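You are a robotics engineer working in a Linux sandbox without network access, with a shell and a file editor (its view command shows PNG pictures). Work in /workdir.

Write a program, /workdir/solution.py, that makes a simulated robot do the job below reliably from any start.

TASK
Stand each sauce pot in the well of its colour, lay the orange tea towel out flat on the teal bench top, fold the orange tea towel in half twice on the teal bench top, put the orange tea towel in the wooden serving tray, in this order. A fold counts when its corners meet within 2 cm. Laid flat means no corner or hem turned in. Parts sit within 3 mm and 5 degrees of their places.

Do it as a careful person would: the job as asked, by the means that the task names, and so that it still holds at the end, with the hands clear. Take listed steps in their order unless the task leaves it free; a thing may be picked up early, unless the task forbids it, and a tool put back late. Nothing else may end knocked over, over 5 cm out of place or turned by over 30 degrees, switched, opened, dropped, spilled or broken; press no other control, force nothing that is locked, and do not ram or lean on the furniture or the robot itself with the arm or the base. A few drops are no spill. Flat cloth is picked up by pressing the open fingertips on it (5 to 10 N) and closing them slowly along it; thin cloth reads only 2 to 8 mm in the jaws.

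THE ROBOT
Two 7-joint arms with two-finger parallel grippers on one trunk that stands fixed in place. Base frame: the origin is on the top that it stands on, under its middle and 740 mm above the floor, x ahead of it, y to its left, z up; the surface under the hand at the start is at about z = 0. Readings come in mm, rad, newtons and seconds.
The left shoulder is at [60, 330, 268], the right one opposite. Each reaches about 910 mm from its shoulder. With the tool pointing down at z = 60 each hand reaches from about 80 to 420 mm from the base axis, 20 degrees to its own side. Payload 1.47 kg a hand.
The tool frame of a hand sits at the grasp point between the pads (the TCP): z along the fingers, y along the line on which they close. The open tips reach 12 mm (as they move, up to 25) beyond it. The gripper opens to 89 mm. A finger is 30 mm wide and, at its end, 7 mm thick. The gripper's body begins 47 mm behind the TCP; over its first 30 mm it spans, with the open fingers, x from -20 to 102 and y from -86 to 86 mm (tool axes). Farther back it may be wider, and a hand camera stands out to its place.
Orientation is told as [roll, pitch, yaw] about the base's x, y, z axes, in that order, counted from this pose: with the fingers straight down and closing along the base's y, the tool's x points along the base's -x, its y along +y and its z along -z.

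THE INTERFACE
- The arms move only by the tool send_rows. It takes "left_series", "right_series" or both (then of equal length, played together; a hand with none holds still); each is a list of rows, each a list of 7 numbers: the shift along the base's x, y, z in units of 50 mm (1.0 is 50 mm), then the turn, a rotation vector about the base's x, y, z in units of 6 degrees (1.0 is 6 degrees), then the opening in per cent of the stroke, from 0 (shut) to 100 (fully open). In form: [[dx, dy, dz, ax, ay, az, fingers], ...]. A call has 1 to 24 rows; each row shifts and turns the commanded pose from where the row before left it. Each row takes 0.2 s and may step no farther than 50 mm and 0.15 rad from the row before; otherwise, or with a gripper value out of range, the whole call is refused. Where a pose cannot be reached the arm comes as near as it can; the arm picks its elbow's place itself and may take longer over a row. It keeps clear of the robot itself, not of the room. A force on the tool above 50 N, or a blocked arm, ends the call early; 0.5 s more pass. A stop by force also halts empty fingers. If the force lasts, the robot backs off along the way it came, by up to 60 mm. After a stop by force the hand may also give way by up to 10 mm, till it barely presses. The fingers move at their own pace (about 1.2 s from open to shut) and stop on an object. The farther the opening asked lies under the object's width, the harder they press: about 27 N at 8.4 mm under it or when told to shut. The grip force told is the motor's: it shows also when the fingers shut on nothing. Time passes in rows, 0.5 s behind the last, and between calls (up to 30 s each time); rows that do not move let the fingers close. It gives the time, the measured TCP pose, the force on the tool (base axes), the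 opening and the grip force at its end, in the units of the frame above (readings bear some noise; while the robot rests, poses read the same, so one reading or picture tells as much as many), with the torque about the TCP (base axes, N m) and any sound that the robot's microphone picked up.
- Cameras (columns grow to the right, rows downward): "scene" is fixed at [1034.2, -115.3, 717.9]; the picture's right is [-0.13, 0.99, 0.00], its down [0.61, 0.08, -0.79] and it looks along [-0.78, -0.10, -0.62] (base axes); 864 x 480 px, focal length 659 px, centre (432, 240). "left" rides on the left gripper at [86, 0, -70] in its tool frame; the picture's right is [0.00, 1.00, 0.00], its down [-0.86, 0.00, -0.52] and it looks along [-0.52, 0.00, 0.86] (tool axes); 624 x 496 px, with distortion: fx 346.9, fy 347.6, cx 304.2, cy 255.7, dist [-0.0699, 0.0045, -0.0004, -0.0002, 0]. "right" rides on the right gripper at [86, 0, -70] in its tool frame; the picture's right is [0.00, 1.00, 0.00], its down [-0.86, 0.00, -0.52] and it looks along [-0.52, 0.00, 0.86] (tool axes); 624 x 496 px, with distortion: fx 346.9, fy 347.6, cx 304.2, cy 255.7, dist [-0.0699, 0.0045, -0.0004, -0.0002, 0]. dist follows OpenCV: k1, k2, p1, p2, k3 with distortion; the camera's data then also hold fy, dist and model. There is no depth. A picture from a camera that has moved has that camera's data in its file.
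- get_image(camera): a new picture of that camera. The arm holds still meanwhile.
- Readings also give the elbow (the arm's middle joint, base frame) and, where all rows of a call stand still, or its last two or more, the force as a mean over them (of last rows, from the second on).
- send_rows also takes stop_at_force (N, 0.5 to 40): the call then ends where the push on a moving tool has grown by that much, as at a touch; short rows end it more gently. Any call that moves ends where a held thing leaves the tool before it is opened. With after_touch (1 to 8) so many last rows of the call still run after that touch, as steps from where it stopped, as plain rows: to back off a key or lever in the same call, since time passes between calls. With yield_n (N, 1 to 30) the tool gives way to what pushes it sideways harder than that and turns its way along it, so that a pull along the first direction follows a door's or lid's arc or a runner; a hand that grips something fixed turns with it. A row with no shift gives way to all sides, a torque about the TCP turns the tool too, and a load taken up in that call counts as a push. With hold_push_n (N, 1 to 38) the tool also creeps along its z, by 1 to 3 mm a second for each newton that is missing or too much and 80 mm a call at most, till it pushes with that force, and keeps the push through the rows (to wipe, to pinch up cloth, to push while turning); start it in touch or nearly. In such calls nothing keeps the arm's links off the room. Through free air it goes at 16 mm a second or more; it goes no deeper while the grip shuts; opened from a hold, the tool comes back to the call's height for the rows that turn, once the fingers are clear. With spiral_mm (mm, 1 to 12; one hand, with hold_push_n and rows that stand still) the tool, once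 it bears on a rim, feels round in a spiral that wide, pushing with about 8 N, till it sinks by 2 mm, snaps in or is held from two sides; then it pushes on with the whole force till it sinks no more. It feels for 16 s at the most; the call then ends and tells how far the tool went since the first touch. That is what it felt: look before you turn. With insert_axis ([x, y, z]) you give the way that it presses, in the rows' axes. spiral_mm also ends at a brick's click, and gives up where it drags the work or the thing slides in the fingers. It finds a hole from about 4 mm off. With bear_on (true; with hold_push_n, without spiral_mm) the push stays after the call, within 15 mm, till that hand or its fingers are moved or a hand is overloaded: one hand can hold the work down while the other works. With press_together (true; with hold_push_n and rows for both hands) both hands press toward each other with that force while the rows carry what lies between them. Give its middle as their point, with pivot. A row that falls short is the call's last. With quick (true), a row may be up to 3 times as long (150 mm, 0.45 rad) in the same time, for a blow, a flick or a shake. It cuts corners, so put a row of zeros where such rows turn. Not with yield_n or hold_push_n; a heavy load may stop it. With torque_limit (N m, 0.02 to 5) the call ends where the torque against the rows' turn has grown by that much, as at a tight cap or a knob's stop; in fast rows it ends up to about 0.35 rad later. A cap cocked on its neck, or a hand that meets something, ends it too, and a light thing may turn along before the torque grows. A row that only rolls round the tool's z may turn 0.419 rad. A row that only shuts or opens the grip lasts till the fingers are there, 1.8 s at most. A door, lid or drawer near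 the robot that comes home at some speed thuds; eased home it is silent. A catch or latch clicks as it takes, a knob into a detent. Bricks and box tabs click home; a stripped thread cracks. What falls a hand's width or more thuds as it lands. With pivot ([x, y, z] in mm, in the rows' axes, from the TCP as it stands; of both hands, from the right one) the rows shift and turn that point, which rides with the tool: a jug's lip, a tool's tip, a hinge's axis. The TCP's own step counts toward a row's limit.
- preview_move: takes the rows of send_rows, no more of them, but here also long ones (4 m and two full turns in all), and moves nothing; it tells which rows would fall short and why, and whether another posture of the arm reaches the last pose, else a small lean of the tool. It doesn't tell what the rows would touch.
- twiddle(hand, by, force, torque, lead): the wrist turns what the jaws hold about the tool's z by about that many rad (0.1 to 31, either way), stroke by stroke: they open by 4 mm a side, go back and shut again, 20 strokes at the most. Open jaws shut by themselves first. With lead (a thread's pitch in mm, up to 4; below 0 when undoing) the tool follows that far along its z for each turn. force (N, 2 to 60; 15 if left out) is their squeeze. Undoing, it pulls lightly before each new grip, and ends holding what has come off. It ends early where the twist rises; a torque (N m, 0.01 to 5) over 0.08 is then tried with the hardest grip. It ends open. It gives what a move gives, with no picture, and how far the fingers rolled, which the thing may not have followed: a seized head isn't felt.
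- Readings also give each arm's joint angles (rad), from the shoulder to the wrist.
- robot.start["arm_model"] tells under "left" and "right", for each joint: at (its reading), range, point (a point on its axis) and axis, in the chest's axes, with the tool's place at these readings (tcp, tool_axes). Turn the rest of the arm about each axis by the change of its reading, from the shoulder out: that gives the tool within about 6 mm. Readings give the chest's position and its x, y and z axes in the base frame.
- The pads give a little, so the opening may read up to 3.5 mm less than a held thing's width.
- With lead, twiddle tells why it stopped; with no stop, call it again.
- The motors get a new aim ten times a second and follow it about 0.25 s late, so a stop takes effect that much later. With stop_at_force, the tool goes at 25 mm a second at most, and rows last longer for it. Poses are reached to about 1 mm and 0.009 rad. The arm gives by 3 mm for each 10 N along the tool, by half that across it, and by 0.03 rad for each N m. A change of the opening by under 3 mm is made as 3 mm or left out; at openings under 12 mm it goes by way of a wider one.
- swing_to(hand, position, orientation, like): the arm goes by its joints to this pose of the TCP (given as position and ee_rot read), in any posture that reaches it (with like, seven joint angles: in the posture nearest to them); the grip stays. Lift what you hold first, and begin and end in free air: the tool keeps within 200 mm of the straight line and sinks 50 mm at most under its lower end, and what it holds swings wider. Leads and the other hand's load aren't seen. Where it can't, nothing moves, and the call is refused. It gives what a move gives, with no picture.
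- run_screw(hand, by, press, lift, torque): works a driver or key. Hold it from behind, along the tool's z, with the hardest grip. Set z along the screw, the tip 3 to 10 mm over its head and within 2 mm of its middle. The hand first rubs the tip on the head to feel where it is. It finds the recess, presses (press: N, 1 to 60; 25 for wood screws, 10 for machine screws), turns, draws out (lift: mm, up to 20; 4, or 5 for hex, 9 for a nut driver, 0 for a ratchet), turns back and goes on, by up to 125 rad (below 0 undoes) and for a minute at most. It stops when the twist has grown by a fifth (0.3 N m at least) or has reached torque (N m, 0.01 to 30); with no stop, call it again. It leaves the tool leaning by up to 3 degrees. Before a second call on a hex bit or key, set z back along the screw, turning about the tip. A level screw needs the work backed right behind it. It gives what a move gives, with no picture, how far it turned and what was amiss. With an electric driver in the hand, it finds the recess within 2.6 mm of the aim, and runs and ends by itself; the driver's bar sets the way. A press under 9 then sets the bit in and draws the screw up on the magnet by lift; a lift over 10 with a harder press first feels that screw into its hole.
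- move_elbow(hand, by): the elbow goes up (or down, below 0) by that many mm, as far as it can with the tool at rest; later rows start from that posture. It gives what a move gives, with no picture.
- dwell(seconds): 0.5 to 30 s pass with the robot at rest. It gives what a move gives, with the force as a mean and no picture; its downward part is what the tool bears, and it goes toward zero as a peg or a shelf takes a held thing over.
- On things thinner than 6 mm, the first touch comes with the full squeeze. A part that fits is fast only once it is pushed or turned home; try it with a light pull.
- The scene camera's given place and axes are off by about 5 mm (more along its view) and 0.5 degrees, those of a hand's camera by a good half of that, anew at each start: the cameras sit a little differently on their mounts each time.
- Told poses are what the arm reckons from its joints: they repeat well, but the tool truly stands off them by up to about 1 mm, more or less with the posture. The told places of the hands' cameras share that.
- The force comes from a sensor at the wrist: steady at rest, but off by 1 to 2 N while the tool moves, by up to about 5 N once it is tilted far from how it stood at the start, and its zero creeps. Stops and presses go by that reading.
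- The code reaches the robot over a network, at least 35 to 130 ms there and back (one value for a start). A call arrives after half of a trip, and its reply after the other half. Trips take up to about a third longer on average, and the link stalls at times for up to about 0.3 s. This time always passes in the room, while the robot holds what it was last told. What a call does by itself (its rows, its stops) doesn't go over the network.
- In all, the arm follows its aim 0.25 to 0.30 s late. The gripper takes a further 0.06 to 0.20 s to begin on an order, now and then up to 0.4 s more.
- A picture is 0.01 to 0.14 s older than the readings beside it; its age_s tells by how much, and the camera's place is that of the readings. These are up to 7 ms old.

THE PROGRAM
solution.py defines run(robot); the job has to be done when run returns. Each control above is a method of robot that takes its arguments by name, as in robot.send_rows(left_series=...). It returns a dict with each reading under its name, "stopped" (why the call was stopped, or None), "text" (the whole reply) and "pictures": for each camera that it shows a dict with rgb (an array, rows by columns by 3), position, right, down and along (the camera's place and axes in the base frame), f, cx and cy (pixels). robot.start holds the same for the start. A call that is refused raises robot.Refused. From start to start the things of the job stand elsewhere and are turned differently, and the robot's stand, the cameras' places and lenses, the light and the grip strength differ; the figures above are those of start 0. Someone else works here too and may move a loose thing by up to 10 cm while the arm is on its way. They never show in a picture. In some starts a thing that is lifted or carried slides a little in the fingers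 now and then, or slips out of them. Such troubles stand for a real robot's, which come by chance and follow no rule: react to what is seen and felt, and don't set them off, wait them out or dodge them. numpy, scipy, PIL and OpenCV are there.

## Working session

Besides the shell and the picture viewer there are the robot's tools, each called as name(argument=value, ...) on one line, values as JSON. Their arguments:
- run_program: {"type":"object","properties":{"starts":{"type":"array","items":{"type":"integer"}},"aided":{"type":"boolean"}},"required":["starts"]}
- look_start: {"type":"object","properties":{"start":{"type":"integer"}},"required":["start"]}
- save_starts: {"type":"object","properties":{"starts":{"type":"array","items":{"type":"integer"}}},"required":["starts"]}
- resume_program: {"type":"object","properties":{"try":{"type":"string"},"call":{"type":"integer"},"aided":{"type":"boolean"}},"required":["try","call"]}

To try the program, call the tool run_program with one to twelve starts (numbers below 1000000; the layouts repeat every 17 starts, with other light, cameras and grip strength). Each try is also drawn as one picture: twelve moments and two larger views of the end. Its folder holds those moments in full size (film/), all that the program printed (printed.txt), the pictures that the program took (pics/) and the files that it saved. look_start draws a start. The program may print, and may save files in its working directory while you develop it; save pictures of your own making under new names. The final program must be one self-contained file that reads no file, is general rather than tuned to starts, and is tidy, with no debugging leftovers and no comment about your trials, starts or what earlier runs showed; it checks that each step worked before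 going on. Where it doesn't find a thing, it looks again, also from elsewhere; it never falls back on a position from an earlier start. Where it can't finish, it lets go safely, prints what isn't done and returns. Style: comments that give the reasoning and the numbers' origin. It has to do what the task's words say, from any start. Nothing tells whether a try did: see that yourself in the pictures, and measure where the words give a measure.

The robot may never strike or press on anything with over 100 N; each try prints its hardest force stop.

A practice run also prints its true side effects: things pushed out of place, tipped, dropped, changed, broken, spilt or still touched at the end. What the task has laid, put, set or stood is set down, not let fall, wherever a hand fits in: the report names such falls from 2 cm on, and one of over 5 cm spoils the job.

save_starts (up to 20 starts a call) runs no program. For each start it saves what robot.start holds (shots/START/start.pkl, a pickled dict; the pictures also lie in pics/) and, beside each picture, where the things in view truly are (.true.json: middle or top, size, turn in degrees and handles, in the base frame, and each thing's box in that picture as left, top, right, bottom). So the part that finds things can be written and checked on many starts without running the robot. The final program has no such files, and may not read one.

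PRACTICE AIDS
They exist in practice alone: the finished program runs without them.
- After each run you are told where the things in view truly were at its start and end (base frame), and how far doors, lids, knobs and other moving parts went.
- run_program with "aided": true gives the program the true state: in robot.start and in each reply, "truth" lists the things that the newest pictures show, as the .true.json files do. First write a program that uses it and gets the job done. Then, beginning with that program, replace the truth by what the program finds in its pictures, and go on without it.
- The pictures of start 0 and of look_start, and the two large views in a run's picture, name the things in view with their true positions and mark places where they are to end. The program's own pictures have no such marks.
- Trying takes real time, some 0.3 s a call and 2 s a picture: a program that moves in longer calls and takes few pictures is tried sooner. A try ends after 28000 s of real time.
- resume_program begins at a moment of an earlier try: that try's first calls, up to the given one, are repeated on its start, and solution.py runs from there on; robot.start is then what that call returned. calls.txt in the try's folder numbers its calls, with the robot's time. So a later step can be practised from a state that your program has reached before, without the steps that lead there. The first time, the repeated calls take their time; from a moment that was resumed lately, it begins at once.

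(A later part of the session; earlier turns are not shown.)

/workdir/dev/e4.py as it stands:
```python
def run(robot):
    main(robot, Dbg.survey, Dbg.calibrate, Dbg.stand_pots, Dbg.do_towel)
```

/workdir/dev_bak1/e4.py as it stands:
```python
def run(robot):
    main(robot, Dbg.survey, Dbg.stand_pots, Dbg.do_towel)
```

```bash
cd /workdir/dev; wc -l p*.py dbg.py e4.py; sed -n 1,480p p4_towel.py
```

```text
   361 p0_core.py
   264 p1_see.py
   239 p1t_see.py
   244 p2_room.py
   517 p3_pots.py
   966 p4_towel.py
    16 pl.py
    14 pt.py
    22 pv.py
    29 pv2.py
    22 pv3.py
    19 pv4.py
    73 dbg.py
     2 e4.py
  2788 total


# ------------------------------------------------------------ handling cloth

AHEAD = np.array([1.0, 0.0])
PINCH_GAP = 40.0
# A pinch leaves a lasting kink in an edge that it takes along. So a hem is pinched a
# whole gap inside, and three finger half-widths from its end.
HEM_IN, END_IN = 40.0, 45.0


def dip_of(pose, way):
    """The angle by which the finger that is ahead along `way` stands lower than the other."""
    return pose.lean[1] * (-1 if way @ direction(pose.yaw + 90) > 0 else 1)


def dipped(pose, place, gap, way, dip):
    """The hand turned to that dip, with its lower fingertip at the height of `place`."""
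    pose = Pose(place, pose.yaw, (pose.lean[0], dip_of(Pose(place, pose.yaw, (0, dip)), way)))
    return pose.moved((gap / 2 + 7) * abs(np.sin(np.radians(dip))) * UP - tip_length(gap) * pose.axes[:, 2])


class ClothHands(PotJob):
    """Pinching, lifting and laying. The lead hand is the one on the towel's side of
    the bench, the aid is the other. Places are those of the fingertips."""

    def choose_sides(self):
        if not self.heap:
            self.survey()
        if not self.heap:
            raise GiveUp("the towel was not found")
        self.lead = "right" if self.heap[0][1] < self.tray.middle[1] else "left"
        self.aid = other(self.lead)
        self.side = np.array([0.0, np.sign(self.shoulder[self.lead][1])])
        self.yaw = heading(-self.side)   # both hands close across the towel's length
        self.last_seen, self.heap = np.array(self.heap[0][:2]), []   # no longer a thing to keep off
        self.middle = self.work_area()

    def tips(self, hand):
        pose = self.pose(hand)
        return pose.p + tip_length(self.opening(hand)) * pose.axes[:, 2]

    def tips_allowed(self, hand, place):
        """The robot keeps a hand 190 mm from the other arm's shoulder, and off its own foot."""
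        return (dist(place[:2], self.shoulder[other(hand)][:2]) > (200 if place[2] > 130 else 188)
                and dist(place[:2], self.shoulder[hand][:2]) > 135)

    def tips_at(self, hand, place, yaw, gap=0.0, drift=70.0):
        """The pose with the fingertips there that leans least, from or toward the shoulder.
        Two hands on one cloth cannot stop to swivel, so an elbow needs room to `drift`."""
        if not self.tips_allowed(hand, place):
            return None
        outward = direction(self.bearing(hand, place))
        best, least = None, np.inf
        for lean in sorted(range(-44, 57, 4), key=abs):
            if abs(lean) >= least:
                break
            pose = Pose.leaning(np.zeros(3), yaw, lean * outward)
            pose = pose.to(place - tip_length(gap) * pose.axes[:, 2])
            cost = abs(lean) + max(0.0, REAR_PLANNED + drift - self.rear(hand, pose)) / 2
            if cost < least and self.in_reach(hand, pose):
                best, least = pose, cost
        return best

    def pinch_pose(self, hand, place, yaw, gap=PINCH_GAP):
        """The hand just over the cloth, in reach also 65 mm higher. It may lean a little,
        but only about the line on which it closes, so that both tips press alike."""
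        for lean in (0, -7, 7, -14, 14, -21, 21) if self.tips_allowed(hand, at(place, 0)) else ():
            pose = Pose(np.zeros(3), yaw, (lean, 0))
            pose = pose.to(at(place, 10) - tip_length(gap) * pose.axes[:, 2])
            if self.in_reach(hand, pose) and self.in_reach(hand, pose.moved(65 * UP)) and self.clearance(pose, gap) > 3:
                return pose
        return None

    def either_way(self, hand, place, yaw, gap=PINCH_GAP):
        """The same for a pinch on its own, where a half turn of the hand makes no difference."""
        poses = filter(None, (self.pinch_pose(hand, place, yaw + turn, gap) for turn in (0, 180)))
        return min(poses, key=lambda p: abs(p.lean[0]), default=None)

    def work_area(self):
        """The middle of the best place for the flat towel: inside the bench, clear of
        the tray and the arms' feet, and in easy reach of both hands."""
        def cramp(middle):
            flat = rectangle(middle, 0, np.array([SHORT, LONG]))
            start = middle + 160 * AHEAD
            swept = np.concatenate([np.linspace(p - LONG / 2 * self.side, p + LONG / 2 * self.side, 9)
                                    for p in np.linspace(start, middle - SHORT / 2 * AHEAD, 5)])
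            margins = (depth_in(self.bench, flat).min() + 20, self.room_at(at(swept, 5)),
                       self.room_at(at([middle - 255 * self.side], 5)) + 15,   # for the hand that folds
                       depth_in(self.bench, start) + 25, depth_in(self.bench, middle + 260 * self.side) + 20)
            return sum(max(0.0, 55 - m) ** 2 for m in margins) / 40

        def strain(middle):
            points = [at(middle + x * AHEAD, z) for x, z in ((180, 260), (-130, 5), (-145, 260), (140, 5))]
            goals = [(hand, point + at(s * self.side, 0)) for point in points
                     for hand, s in ((self.aid, -170), (self.lead, 155), (self.lead, 250))]
            goals += [(hand, at(middle + s * self.side + x * AHEAD, z)) for x in (-110, 110) for z in (5, 70)
                      for hand, s in ((self.aid, -160), (self.lead, 160))]
            goals += [(self.lead, at(middle + x * AHEAD, 5)) for x in (-70, 70)]
            poses = [self.tips_at(hand, place, self.yaw) for hand, place in goals]
            return sum(60 if p is None else np.linalg.norm(p.lean) / (4 if p.p[2] < 150 else 8) for p in poses)

        places = [p for p in self.bench_places(15.0) if p[0] > 280 and -30 < p @ self.side < 520
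                  and depth_in(self.bench, p) > SHORT / 2]
        costs = np.array([cramp(p) for p in places])
        best, least = None, np.inf
        for k in np.argsort(costs):
            if costs[k] >= least:
                break
            total = costs[k] + strain(places[k])
            best, least = (places[k], total) if total < least else (best, least)
        if best is None:
            raise GiveUp("no room was found to spread the towel")
        LOG("area", 1, best, least, cramp(best))
        return best

    def tip_poses(self, paths):
        """Poses that take the fingertips through way points, given for each hand as
        (place, yaw); None if one of them is out of reach."""
        here = {h: np.r_[self.tips(h), self.pose(h).yaw] for h in paths}
        poses = {h: [] for h in paths}
        for goals in zip(*paths.values()):
            there = {h: np.r_[p, self.unwound(h, Pose(p, yaw)).yaw] for h, (p, yaw) in zip(paths, goals)}
            # The lean that keeps a pose in reach changes along the way.
            count = int(max(dist(here[h], there[h]) for h in paths) / 70) + 1
            for h in paths:
                poses[h] += [self.tips_at(h, x[:3], x[3], self.gap[h]) for x in np.linspace(here[h], there[h], count + 1)[1:]]
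            here = there
        return poses if all(map(all, poses.values())) else None

    def go(self, paths, step=48.0, **options):
        """Moves the fingertips through such way points; tells whether they got there. An
        elbow is not swivelled while the cloth may be taut between the hands."""
        poses = self.tip_poses(paths)
        if poses is None:
            LOG("   UNREACHABLE", [(h, [p for p, _ in path]) for h, path in paths.items()])
            return False
        for hand in poses:
            if not self.has_cloth(other(hand)):
                self.prepare(hand, poses[hand])
        return not self.move(poses, step, **options) and all(self.off(h, poses[h][-1]) < 15 for h in poses)

    def haul(self, paths, step=48.0):
        """The same with cloth in the hands; tells also whether they still have it."""
        return self.go(paths, step) and all(map(self.has_cloth, paths))

    def shifted(self, hands, *steps):
        """Way points for these hands alike, from (shift along the bench, height) pairs."""
        return {h: [(at(self.tips(h)[:2] + shift, z), self.pose(h).yaw) for shift, z in steps] for h in hands}

    def lift(self, hands, z, step=30.0):
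        return self.go({h: [(at(self.tips(h), max(z, self.tips(h)[2])), self.pose(h).yaw)] for h in hands}, step)

    def has_cloth(self, hand):
        return self.gap[hand] == 0 and self.opening(hand) > 1.2   # one layer reads 2.5 mm

    def stand_off(self, hand):
        """Takes an empty hand just out of the towel's space, toward its own side."""
        outward = self.side if hand == self.lead else -self.side
        place = at((420, self.last_seen[1]) + 370 * outward, 230)
        if (self.tips(hand) - place)[:2] @ outward < -20:
            self.gap[hand] = PINCH_GAP
            goal = self.tips_at(hand, place, self.yaw, PINCH_GAP)
            if goal is None or not self.travel(hand, goal):
                self.park(hand)

    def see_from(self, hand, place, distance, yaw=180.0, z=2.0):
        """The towel's outline from above that place; by default with the picture's long
        side along the towel's length."""
        self.gap[hand] = STROKE
        for turn, lean in itertools.product((0, 20, -20, 45, -45), (0, 12, -12, -24, -36)):
            twist = wrap(yaw + turn - self.bearing(hand, place) - 180)
            pose = self.viewpoint(hand, at(place, z), distance, twist, lean)
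            if self.in_reach(hand, pose) and self.clearance(pose, STROKE) > 10 and self.travel(hand, pose):
                return self.outline_now(hand, z)
        self.park(hand)
        return None

    def outline_now(self, hand, z=2.0):
        seen = Outline(self.look(hand), self.bench, self.tray, z)
        LOG("  pic", "#%d" % self.pics, hand, "t", self.now["time"], seen.found and (seen.share, seen.box, seen.spans.min(1), seen.spans.max(1), seen.cuts, seen.free.mean()), TRUE(self, "towel"))
        return seen if seen.found else None

    def see_towel(self, distance=480.0, z=2.0):
        """The whole towel; it is looked for again if it is not, or only partly, in view."""
        seen = None
        for attempt in range(3):
            self.stand_off(self.aid)
            seen = self.see_from(self.lead, self.last_seen, distance + 30 * attempt, z=z)
            if seen is not None:
                moved, self.last_seen = dist(seen.middle, self.last_seen), seen.middle
                if seen.free.mean() > 0.8 and moved < 70 or moved < 25:
                    return seen
            elif attempt < 2:
                self.survey()
                self.choose_sides()
        if seen is None:
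            raise GiveUp("the towel was not found")
        return seen

    def come_down(self, poses, gap, seen=None):
        """Takes the hands to these poses from above. Just before, a look tells whether
        the towel still lies as it was `seen`, since someone may have moved it."""
        self.gap.update(dict.fromkeys(poses, gap))
        if not all(pose and self.travel(h, pose.moved(65 * UP)) for h, pose in poses.items()):
            LOG("   no come_down", [(h, p and p.p) for h, p in poses.items()])
            return False
        if seen is not None and not seen.still_fits(self.look(list(poses)[-1])):
            LOG("   MOVED")
            return False
        return not self.move(poses, 20.0)

    def rub(self, hands, push, way, *steps):
        """Presses the tips down with that force, which takes a second, and keeps it through
        the steps. Each is (run along `way`, gap, dip, count of rows)."""
        series = {}
        for hand in hands:
            here = self.pose(hand)
            states = [np.array([0.0, self.gap[hand], dip_of(here, way)])] * 6
            for run, gap, dip, count in steps:
                states += list(np.linspace(states[-1], (states[-1][0] + run, gap, dip), count + 1)[1:])
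            poses = [dipped(here, at(run * way, 0), gap, way, dip) for run, gap, dip in states]
            series[hand] = [row(a, b, state[1]) for a, b, state in zip(poses, poses[1:], states[1:])]
            self.gap[hand] = states[-1][1]
        return not self.send(series, hold_push_n=push)

    def close_on(self, hands, way=AHEAD, steps=((0.0, 0.0, 0.0, 4),), push=7.0):
        """Presses the open tips on the cloth and closes them slowly along it. Tells whether
        each hand then has cloth; if not, all let go."""
        self.rub(hands, push, way, *steps)
        LOG("  pinch", [(h, self.tips(h), self.pose(h).yaw, self.opening(h)) for h in hands], self.now["time"])
        # Rows count from the arm's aim, which under a push lies up to 0.7 mm a newton too deep.
        self.move({h: self.pose(h).moved(0.8 * push * UP) for h in hands})
        caught = all(map(self.has_cloth, hands))
        if not caught:
            self.release(hands)
        return caught

    def pinch(self, poses, seen=None):
        return self.come_down(poses, PINCH_GAP, seen) and self.close_on(poses)

    def release(self, hands, slide=(0.0, 0.0), gap=44.0):
        """Opens the fingers, strokes the pinched ridge out along `slide`, and lifts."""
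        if any(self.gap[h] == 0 for h in hands):
            self.grip(dict.fromkeys(hands, gap))
        if np.any(slide):
            any(self.go(self.shifted(hands, (part * slide, 7)), 16.0) for part in (1.0, 0.5))
        if not self.lift(hands, 85.0, 40.0):
            self.move({h: self.pose(h).moved(-50 * self.pose(h).axes[:, 2]) for h in hands}, 40.0)

    def drop_all(self):
        """Lowers whatever cloth the hands hold, if they can in the work area, and lets go."""
        held = [h for h in HANDS if self.gap[h] == 0]
        if not held:
            return
        if any(self.has_cloth(h) and self.tips(h)[2] > 45 for h in held):
            shift = at(self.middle - np.mean([self.tips(h)[:2] for h in held], axis=0), 0)
            self.go({h: [(self.tips(h) + shift, self.pose(h).yaw)] for h in held})
        low = [h for h in held if self.has_cloth(h) and self.tips(h)[2] > 20]
        if low and self.room_at(np.array([at(self.tips(h), 18) for h in low])) > 25:
            self.go(self.shifted(low, (0.0, 18)), 30.0)
        self.release(held, gap=60.0)


# ------------------------------------------------------ laying the towel flat

def flaws(seen):
    """What the towel lacks to lie flat, in mm: of its length, its width and each corner.
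    Flat cloth measures up to 11 mm under its size, and its corners up to 7 mm rounded;
    the least that a hem or a corner turns in is about 15 mm."""
    return np.r_[(LONG, SHORT) - seen.spans.min(axis=1) - 12, seen.cuts - 9].clip(0)


class Flatten(ClothHands):
    """Lifted near both ends of a long hem, the towel hangs flat and can be laid flat. In
    a heap these corners are not to be seen, so gravity finds them: the end that trails
    last is a corner, the end that trails last from a corner is the opposite one, and when
    the towel is laid from these two the other two stick out."""

    def __init__(self, robot):
        super().__init__(robot)
        self.chance = np.random.default_rng(0)   # so that a repeated try differs a little
        self.trailed = False   # the towel lies as it was trailed, its best end toward the aid
        self.lays = []         # the directions in which it has been laid from a hem since then
        self.tidied = []       # the flaws worked on since it was last laid
        self.shares = []       # and how much of it lay open before each

    def tip_pose(self, hand, tip, gap=PINCH_GAP):
        """The hand over a tip, closing as nearly across it as may be; else None."""
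        yaw = heading(tip.spot - tip.place)
        if hand == self.aid:
            yaw = self.yaw + np.clip(wrap(yaw + 180 - self.yaw), -50, 50)
        return next(filter(None, (self.either_way(hand, tip.spot, yaw + turn, gap)
                                  for turn in (0, 25, -25, 50, -50, 75, -75))), None)

    def best_end(self, seen, likely):
        """Of the ends that the lead hand can pinch, the way to the one that sticks out most.
        One that shows a corner's stripes counts for more, as does one toward `likely`."""
        def merit(way):
            tip = seen.tip(way)
            if self.tip_pose(self.lead, tip) is None:
                return -np.inf
            corner = any(dist(hem.marks[0], tip.place) < 18 for hem in seen.hems)
            return (dist(tip.place, seen.middle) + 90 * corner + 30 * tip.plain + 60 * way @ likely
                    + self.chance.uniform(0, 25))

        return max(direction(np.arange(0.0, 360.0, 20.0)), key=merit)

    def take_end(self, hand, seen, way):
        """Pinches the towel across the end that lies farthest along `way`. The height of a
        heap is not known, so the hand looks again from close by, and feels for the cloth.
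        If it catches nothing, it tries wider."""
        tip = seen.tip(way)
        low = self.tip_pose(hand, tip)
        self.gap[hand] = PINCH_GAP
        hovers = [low.moved(-height * low.axes[:, 2]) for height in (130, 100, 65)] if low else []
        seen = any(self.in_reach(hand, pose) and self.travel(hand, pose) for pose in hovers) and self.outline_now(hand)
        if not seen:
            return False
        LOG("  end", hand, tip, seen.tip(way, tip.place))
        tip = seen.tip(way, tip.place)
        for gap in (PINCH_GAP, 72.0) if tip.plain or hand == self.lead else ():
            low, self.gap[hand] = self.tip_pose(hand, tip, gap), gap
            if low is None or not self.travel(hand, low.moved(65 * UP)):
                break
            self.move({hand: low.moved(30 * UP)}, 25.0)
            self.move({hand: low}, 6.0, stop_at_force=6.0)
            if self.close_on([hand], steps=[(0.0, 0.0, 0.0, int(gap / 10))]):
                return True
        return False

    def trail(self):
        """The lead hand lifts the towel clear, over the aid's end of the work area, and
        lays most of it out toward its own side."""
        hand, middle = self.lead, self.middle
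        start, turned = middle - 240 * self.side, self.yaw - 60 * self.side[1]
        self.last_seen = start
        self.stand_off(self.aid)
        self.last_seen = middle + 60 * self.side
        via = (self.tips(hand)[:2] + start) / 2
        via[0] = max(via[0], middle[0])
        return (self.lift([hand], 60.0) and self.has_cloth(hand)
                and self.haul({hand: [(at(via, 400), turned), (at(start, 480), turned)]})
                and self.haul({hand: [(at(middle + 195 * self.side, 165), self.yaw)]}, 35.0))

    def spread(self, way, reach, beyond):
        """Lifts the towel with both hands, draws it taut between them and drags it along `way`:
        1 is away from the robot, -1 toward it. The cloth hangs 220 mm, and its lower hem lands
        tucked under unless it is then dragged on for some 50 mm. The hands stop 42 mm up and
        about `reach` past the middle, with room to go `beyond`. Tells whether both still have it."""
        middle, forward = self.middle, way * AHEAD
        span = dist(*(self.tips(h)[:2] for h in HANDS))
        offset = {self.aid: -np.clip(span / 2, 155, 178)}
        offset[self.lead] = offset[self.aid] + np.clip(span - 20, 215, 330)

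        def both(points):
            return {h: [(p + at(offset[h] * self.side, 0), self.yaw) for p in points] for h in HANDS}

        if not (self.lift(HANDS, 50.0, 25.0) and self.haul(both([at(middle, 300)]), 35.0)):
            return False
        # Opposite corners lie 488 mm apart, and each is held some 25 mm in.
        self.go({self.lead: [(at(middle + (offset[self.aid] + 448) * self.side, 300), self.yaw)]}, 10.0, stop_at_force=3.0)
        offset[self.lead] = offset[self.aid] + (self.tips(self.lead) - self.tips(self.aid))[:2] @ self.side - 4
        LOG("  span", offset[self.lead] - offset[self.aid], way, [self.opening(h) for h in HANDS], self.now["time"])
        self.go(self.shifted([self.lead], (-35 * self.side, 300)))   # slack for the swivels
        self.last_seen, self.tidied, self.shares = middle, [], []
        for late, short in sorted(itertools.product(range(-30, 91, 15), range(0, 91, 15)), key=lambda o: abs(o[0]) + 1.1 * o[1]):
            end = middle + (reach + late) * forward
            path = [at(end - (270 - short) * forward, z) for z in (275, 240)] + [at(end, 42)]
            last = at(end + beyond * forward, 5)
            poses = depth_in(self.bench, last) > 32 and self.tip_poses(both(path + [last]))
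            if poses:
                for hand in HANDS:
                    self.prepare(hand, poses[hand])
                if self.reaches(self.tip_poses(both(path))):
                    LOG("  lay", late, short)
                    return self.haul(both(path[:1]), 35.0) and self.haul(both(path[1:]), 28.0)
        return False

    def drag(self, hands, way, run, gap):
        """Drags the cloth under the leading fingertips, which press with 4 N, as far of that
        run as the hands can go; meanwhile they open to that gap."""
        def possible(run):
            ends = {h: self.pose(h).moved(at(run * way, 0)) for h in hands}
            return all(self.tips_allowed(h, p.p) and self.in_reach(h, p) and self.clearance(p, gap) > 5
                       and depth_in(self.bench, self.tips(h)[:2] + (run + gap / 2) * way) > 12 for h, p in ends.items())

        run = next(filter(possible, np.arange(run, 0.0, -5.0)), 0.0)
        LOG("  drag", run)
        self.rub(hands, 4.0, way, (0.3 * run, gap, 7.0, 4), (0.7 * run, gap, 7.0, int(run / 12) + 1))
        self.release(hands)

    def lay_by_hem(self, way, turn_over=False):
        """Lays the towel with the held hem leading. The strip between the fingers and the
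        hem hangs in front, so the hands land going backward, which draws it out. They open
        with the front finger on the cloth, which undoes the pinch, and drag on till all is
        taut again. Dragged the other way, the towel lands on its other face, and the strip
        is stroked out."""
        way = -way if turn_over else way
        self.lays.append(way)
        forward = way * AHEAD
        if not (self.spread(way, 80, 30) if turn_over else self.spread(way, 40, 45)):
            return
        lands = {h: self.pinch_pose(h, self.tips(h)[:2] + 45 * forward, self.yaw) for h in HANDS}
        if turn_over or not all(lands.values()):
            self.go(self.shifted(HANDS, (0.0, 7)), 14.0)
            self.release(HANDS, 45 * forward)
        elif not self.move({h: dipped(lands[h], at(self.tips(h)[:2] - 28 * forward, 8), 0.0, forward, 7.0) for h in HANDS}, 14.0):
            self.drag(HANDS, forward, 80.0, 50.0)

    @staticmethod
    def hem_spots(seen, hem):
        """Where to pinch near both ends of a long hem, or None. If its far corner does not show,
        the cloth may taper there, as where it is folded from corner to corner. A finger that
        lands beyond that fold sweeps both layers up, so the far pinch keeps 10 mm inside."""
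        def point(along, inward):
            return hem.marks[-1] + (along - STRIPE_PITCH * (len(hem.marks) - 1), inward) @ hem.last

        def margin(u, v):
            return min(10.0, seen.depth(point(u, v - 20)) + 8, *(seen.depth(point(u + s, v + 27)) for s in (-15, 15)))

        near = hem.marks[0] + (END_IN, HEM_IN) @ hem.first
        for mate in seen.hems:
            way = mate.marks[0] - hem.marks[0]
            if (300 < np.linalg.norm(way) < LONG + 15 and min(unit(way) @ hem.first[0], -unit(way) @ mate.first[0]) > 0.8
                    and hem.first[1] @ mate.first[1] > 0.4 and len(hem.marks) + len(mate.marks) >= 7):
                return [near, mate.marks[0] + (END_IN, HEM_IN) @ mate.first]
        # The two hands need 220 mm between them.
        far = max(itertools.product(np.arange(LONG - END_IN - 8, 262, -12), (HEM_IN, 34, 28)), key=lambda p: margin(*p))
        return [near, point(*far)] if len(hem.marks) >= 5 and margin(*far) > -6 else None

    def hands_at(self, spots, gap=PINCH_GAP):
        """Both hands over two spots, closing square to the line between them."""
        spots = sorted(spots, key=lambda p: -p @ self.side)
        return {h: self.pinch_pose(h, p, heading(spots[1] - spots[0]), gap) for h, p in zip((self.lead, self.aid), spots)}

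    def long_hem(self, seen):
        """The hands' poses at the long hem that shows most of itself, and the direction of its
        lay. Of two flaps that overlap that is the upper one, which lifts off freely. The
        hem that trailed in the last lay is the one that lies best."""
        options = []
        for hem in seen.hems:
            spots = self.hem_spots(seen, hem)
            poses = spots and abs(unit(spots[1] - spots[0])[1]) > 0.35 and self.hands_at(spots)
            way = -int(np.sign(hem.first[1] @ AHEAD))
            LOG("  hem", hem.marks[0], len(hem.marks), hem.score, spots, way, poses and all(poses.values()))
            if poses and all(poses.values()):
                options.append((len(hem.marks) + dist(*spots) / 20 - 8 * (self.lays[-1:] == [way]), poses, way))
        return max(options, key=lambda o: o[0])[1:] if options else None

    def by_opposite_corners(self):
        """Takes the trailing end too and lays the towel from both. Where that end lies too near
        to be the opposite corner, the towel is put down; it is then a better one to start from."""
        seen = self.see_from(self.aid, self.middle - 100 * self.side, 380.0, self.yaw - 45 * self.side[1])
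        length = dist(seen.tip(-self.side).place, self.tips(self.lead)[:2]) if seen else 0.0
        LOG("  length", length)
        if length < 300 or not self.take_end(self.aid, seen, -self.side):
            end = max((self.middle + s * self.side for s in range(140, 330, 20)),
                      key=lambda p: min(depth_in(self.bench, p), 70) + p @ self.side / 10)
            self.trailed = self.go({self.lead: [(at(end, 18), self.yaw)]}, 35.0)
        elif self.spread(-1, 70, 30) and self.haul(self.shifted(HANDS, (-25 * AHEAD, 8)), 20.0):
            self.release(HANDS)

    def start_afresh(self, seen, likely=np.zeros(2)):
        self.lays = []
        if self.take_end(self.lead, seen, self.best_end(seen, likely)) and self.trail():
            self.by_opposite_corners()

    def drag_out(self, seen, a, b, lacking):
        """Drags the towel by the side of its frame from a anticlockwise to b. That draws out
        a pleat, and unrolls what is tucked under at the far side, which stays behind on the bench."""
        outward, long_side = -left_of(unit(b - a)), dist(a, b) > (LONG + SHORT) / 2
        lines = [(a + b) / 2 + s * unit(b - a) for s in ((-120, 120) if long_side else (0,))]
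        spots = [seen.points[seen.nearest(p)] - 22 * outward for p in lines]
        hand = self.lead if outward @ self.side > 0 else self.aid
        poses = self.hands_at(spots, 12.0) if long_side else {hand: self.either_way(hand, spots[0], heading(outward) + 90, 12.0)}
        runs = [run for run in np.arange(min(lacking + 50, 100), 19.0, -10.0)
                if self.room_at(at(np.linspace(a, b, 9) + run * outward, 5)) > 5]
        LOG("TIDY drag", long_side, outward, lacking, runs[:1], self.now["time"])
        if not (runs and all(poses.values()) and min(depth_in(self.bench, p + 45 * outward) for p in spots) > 0
```

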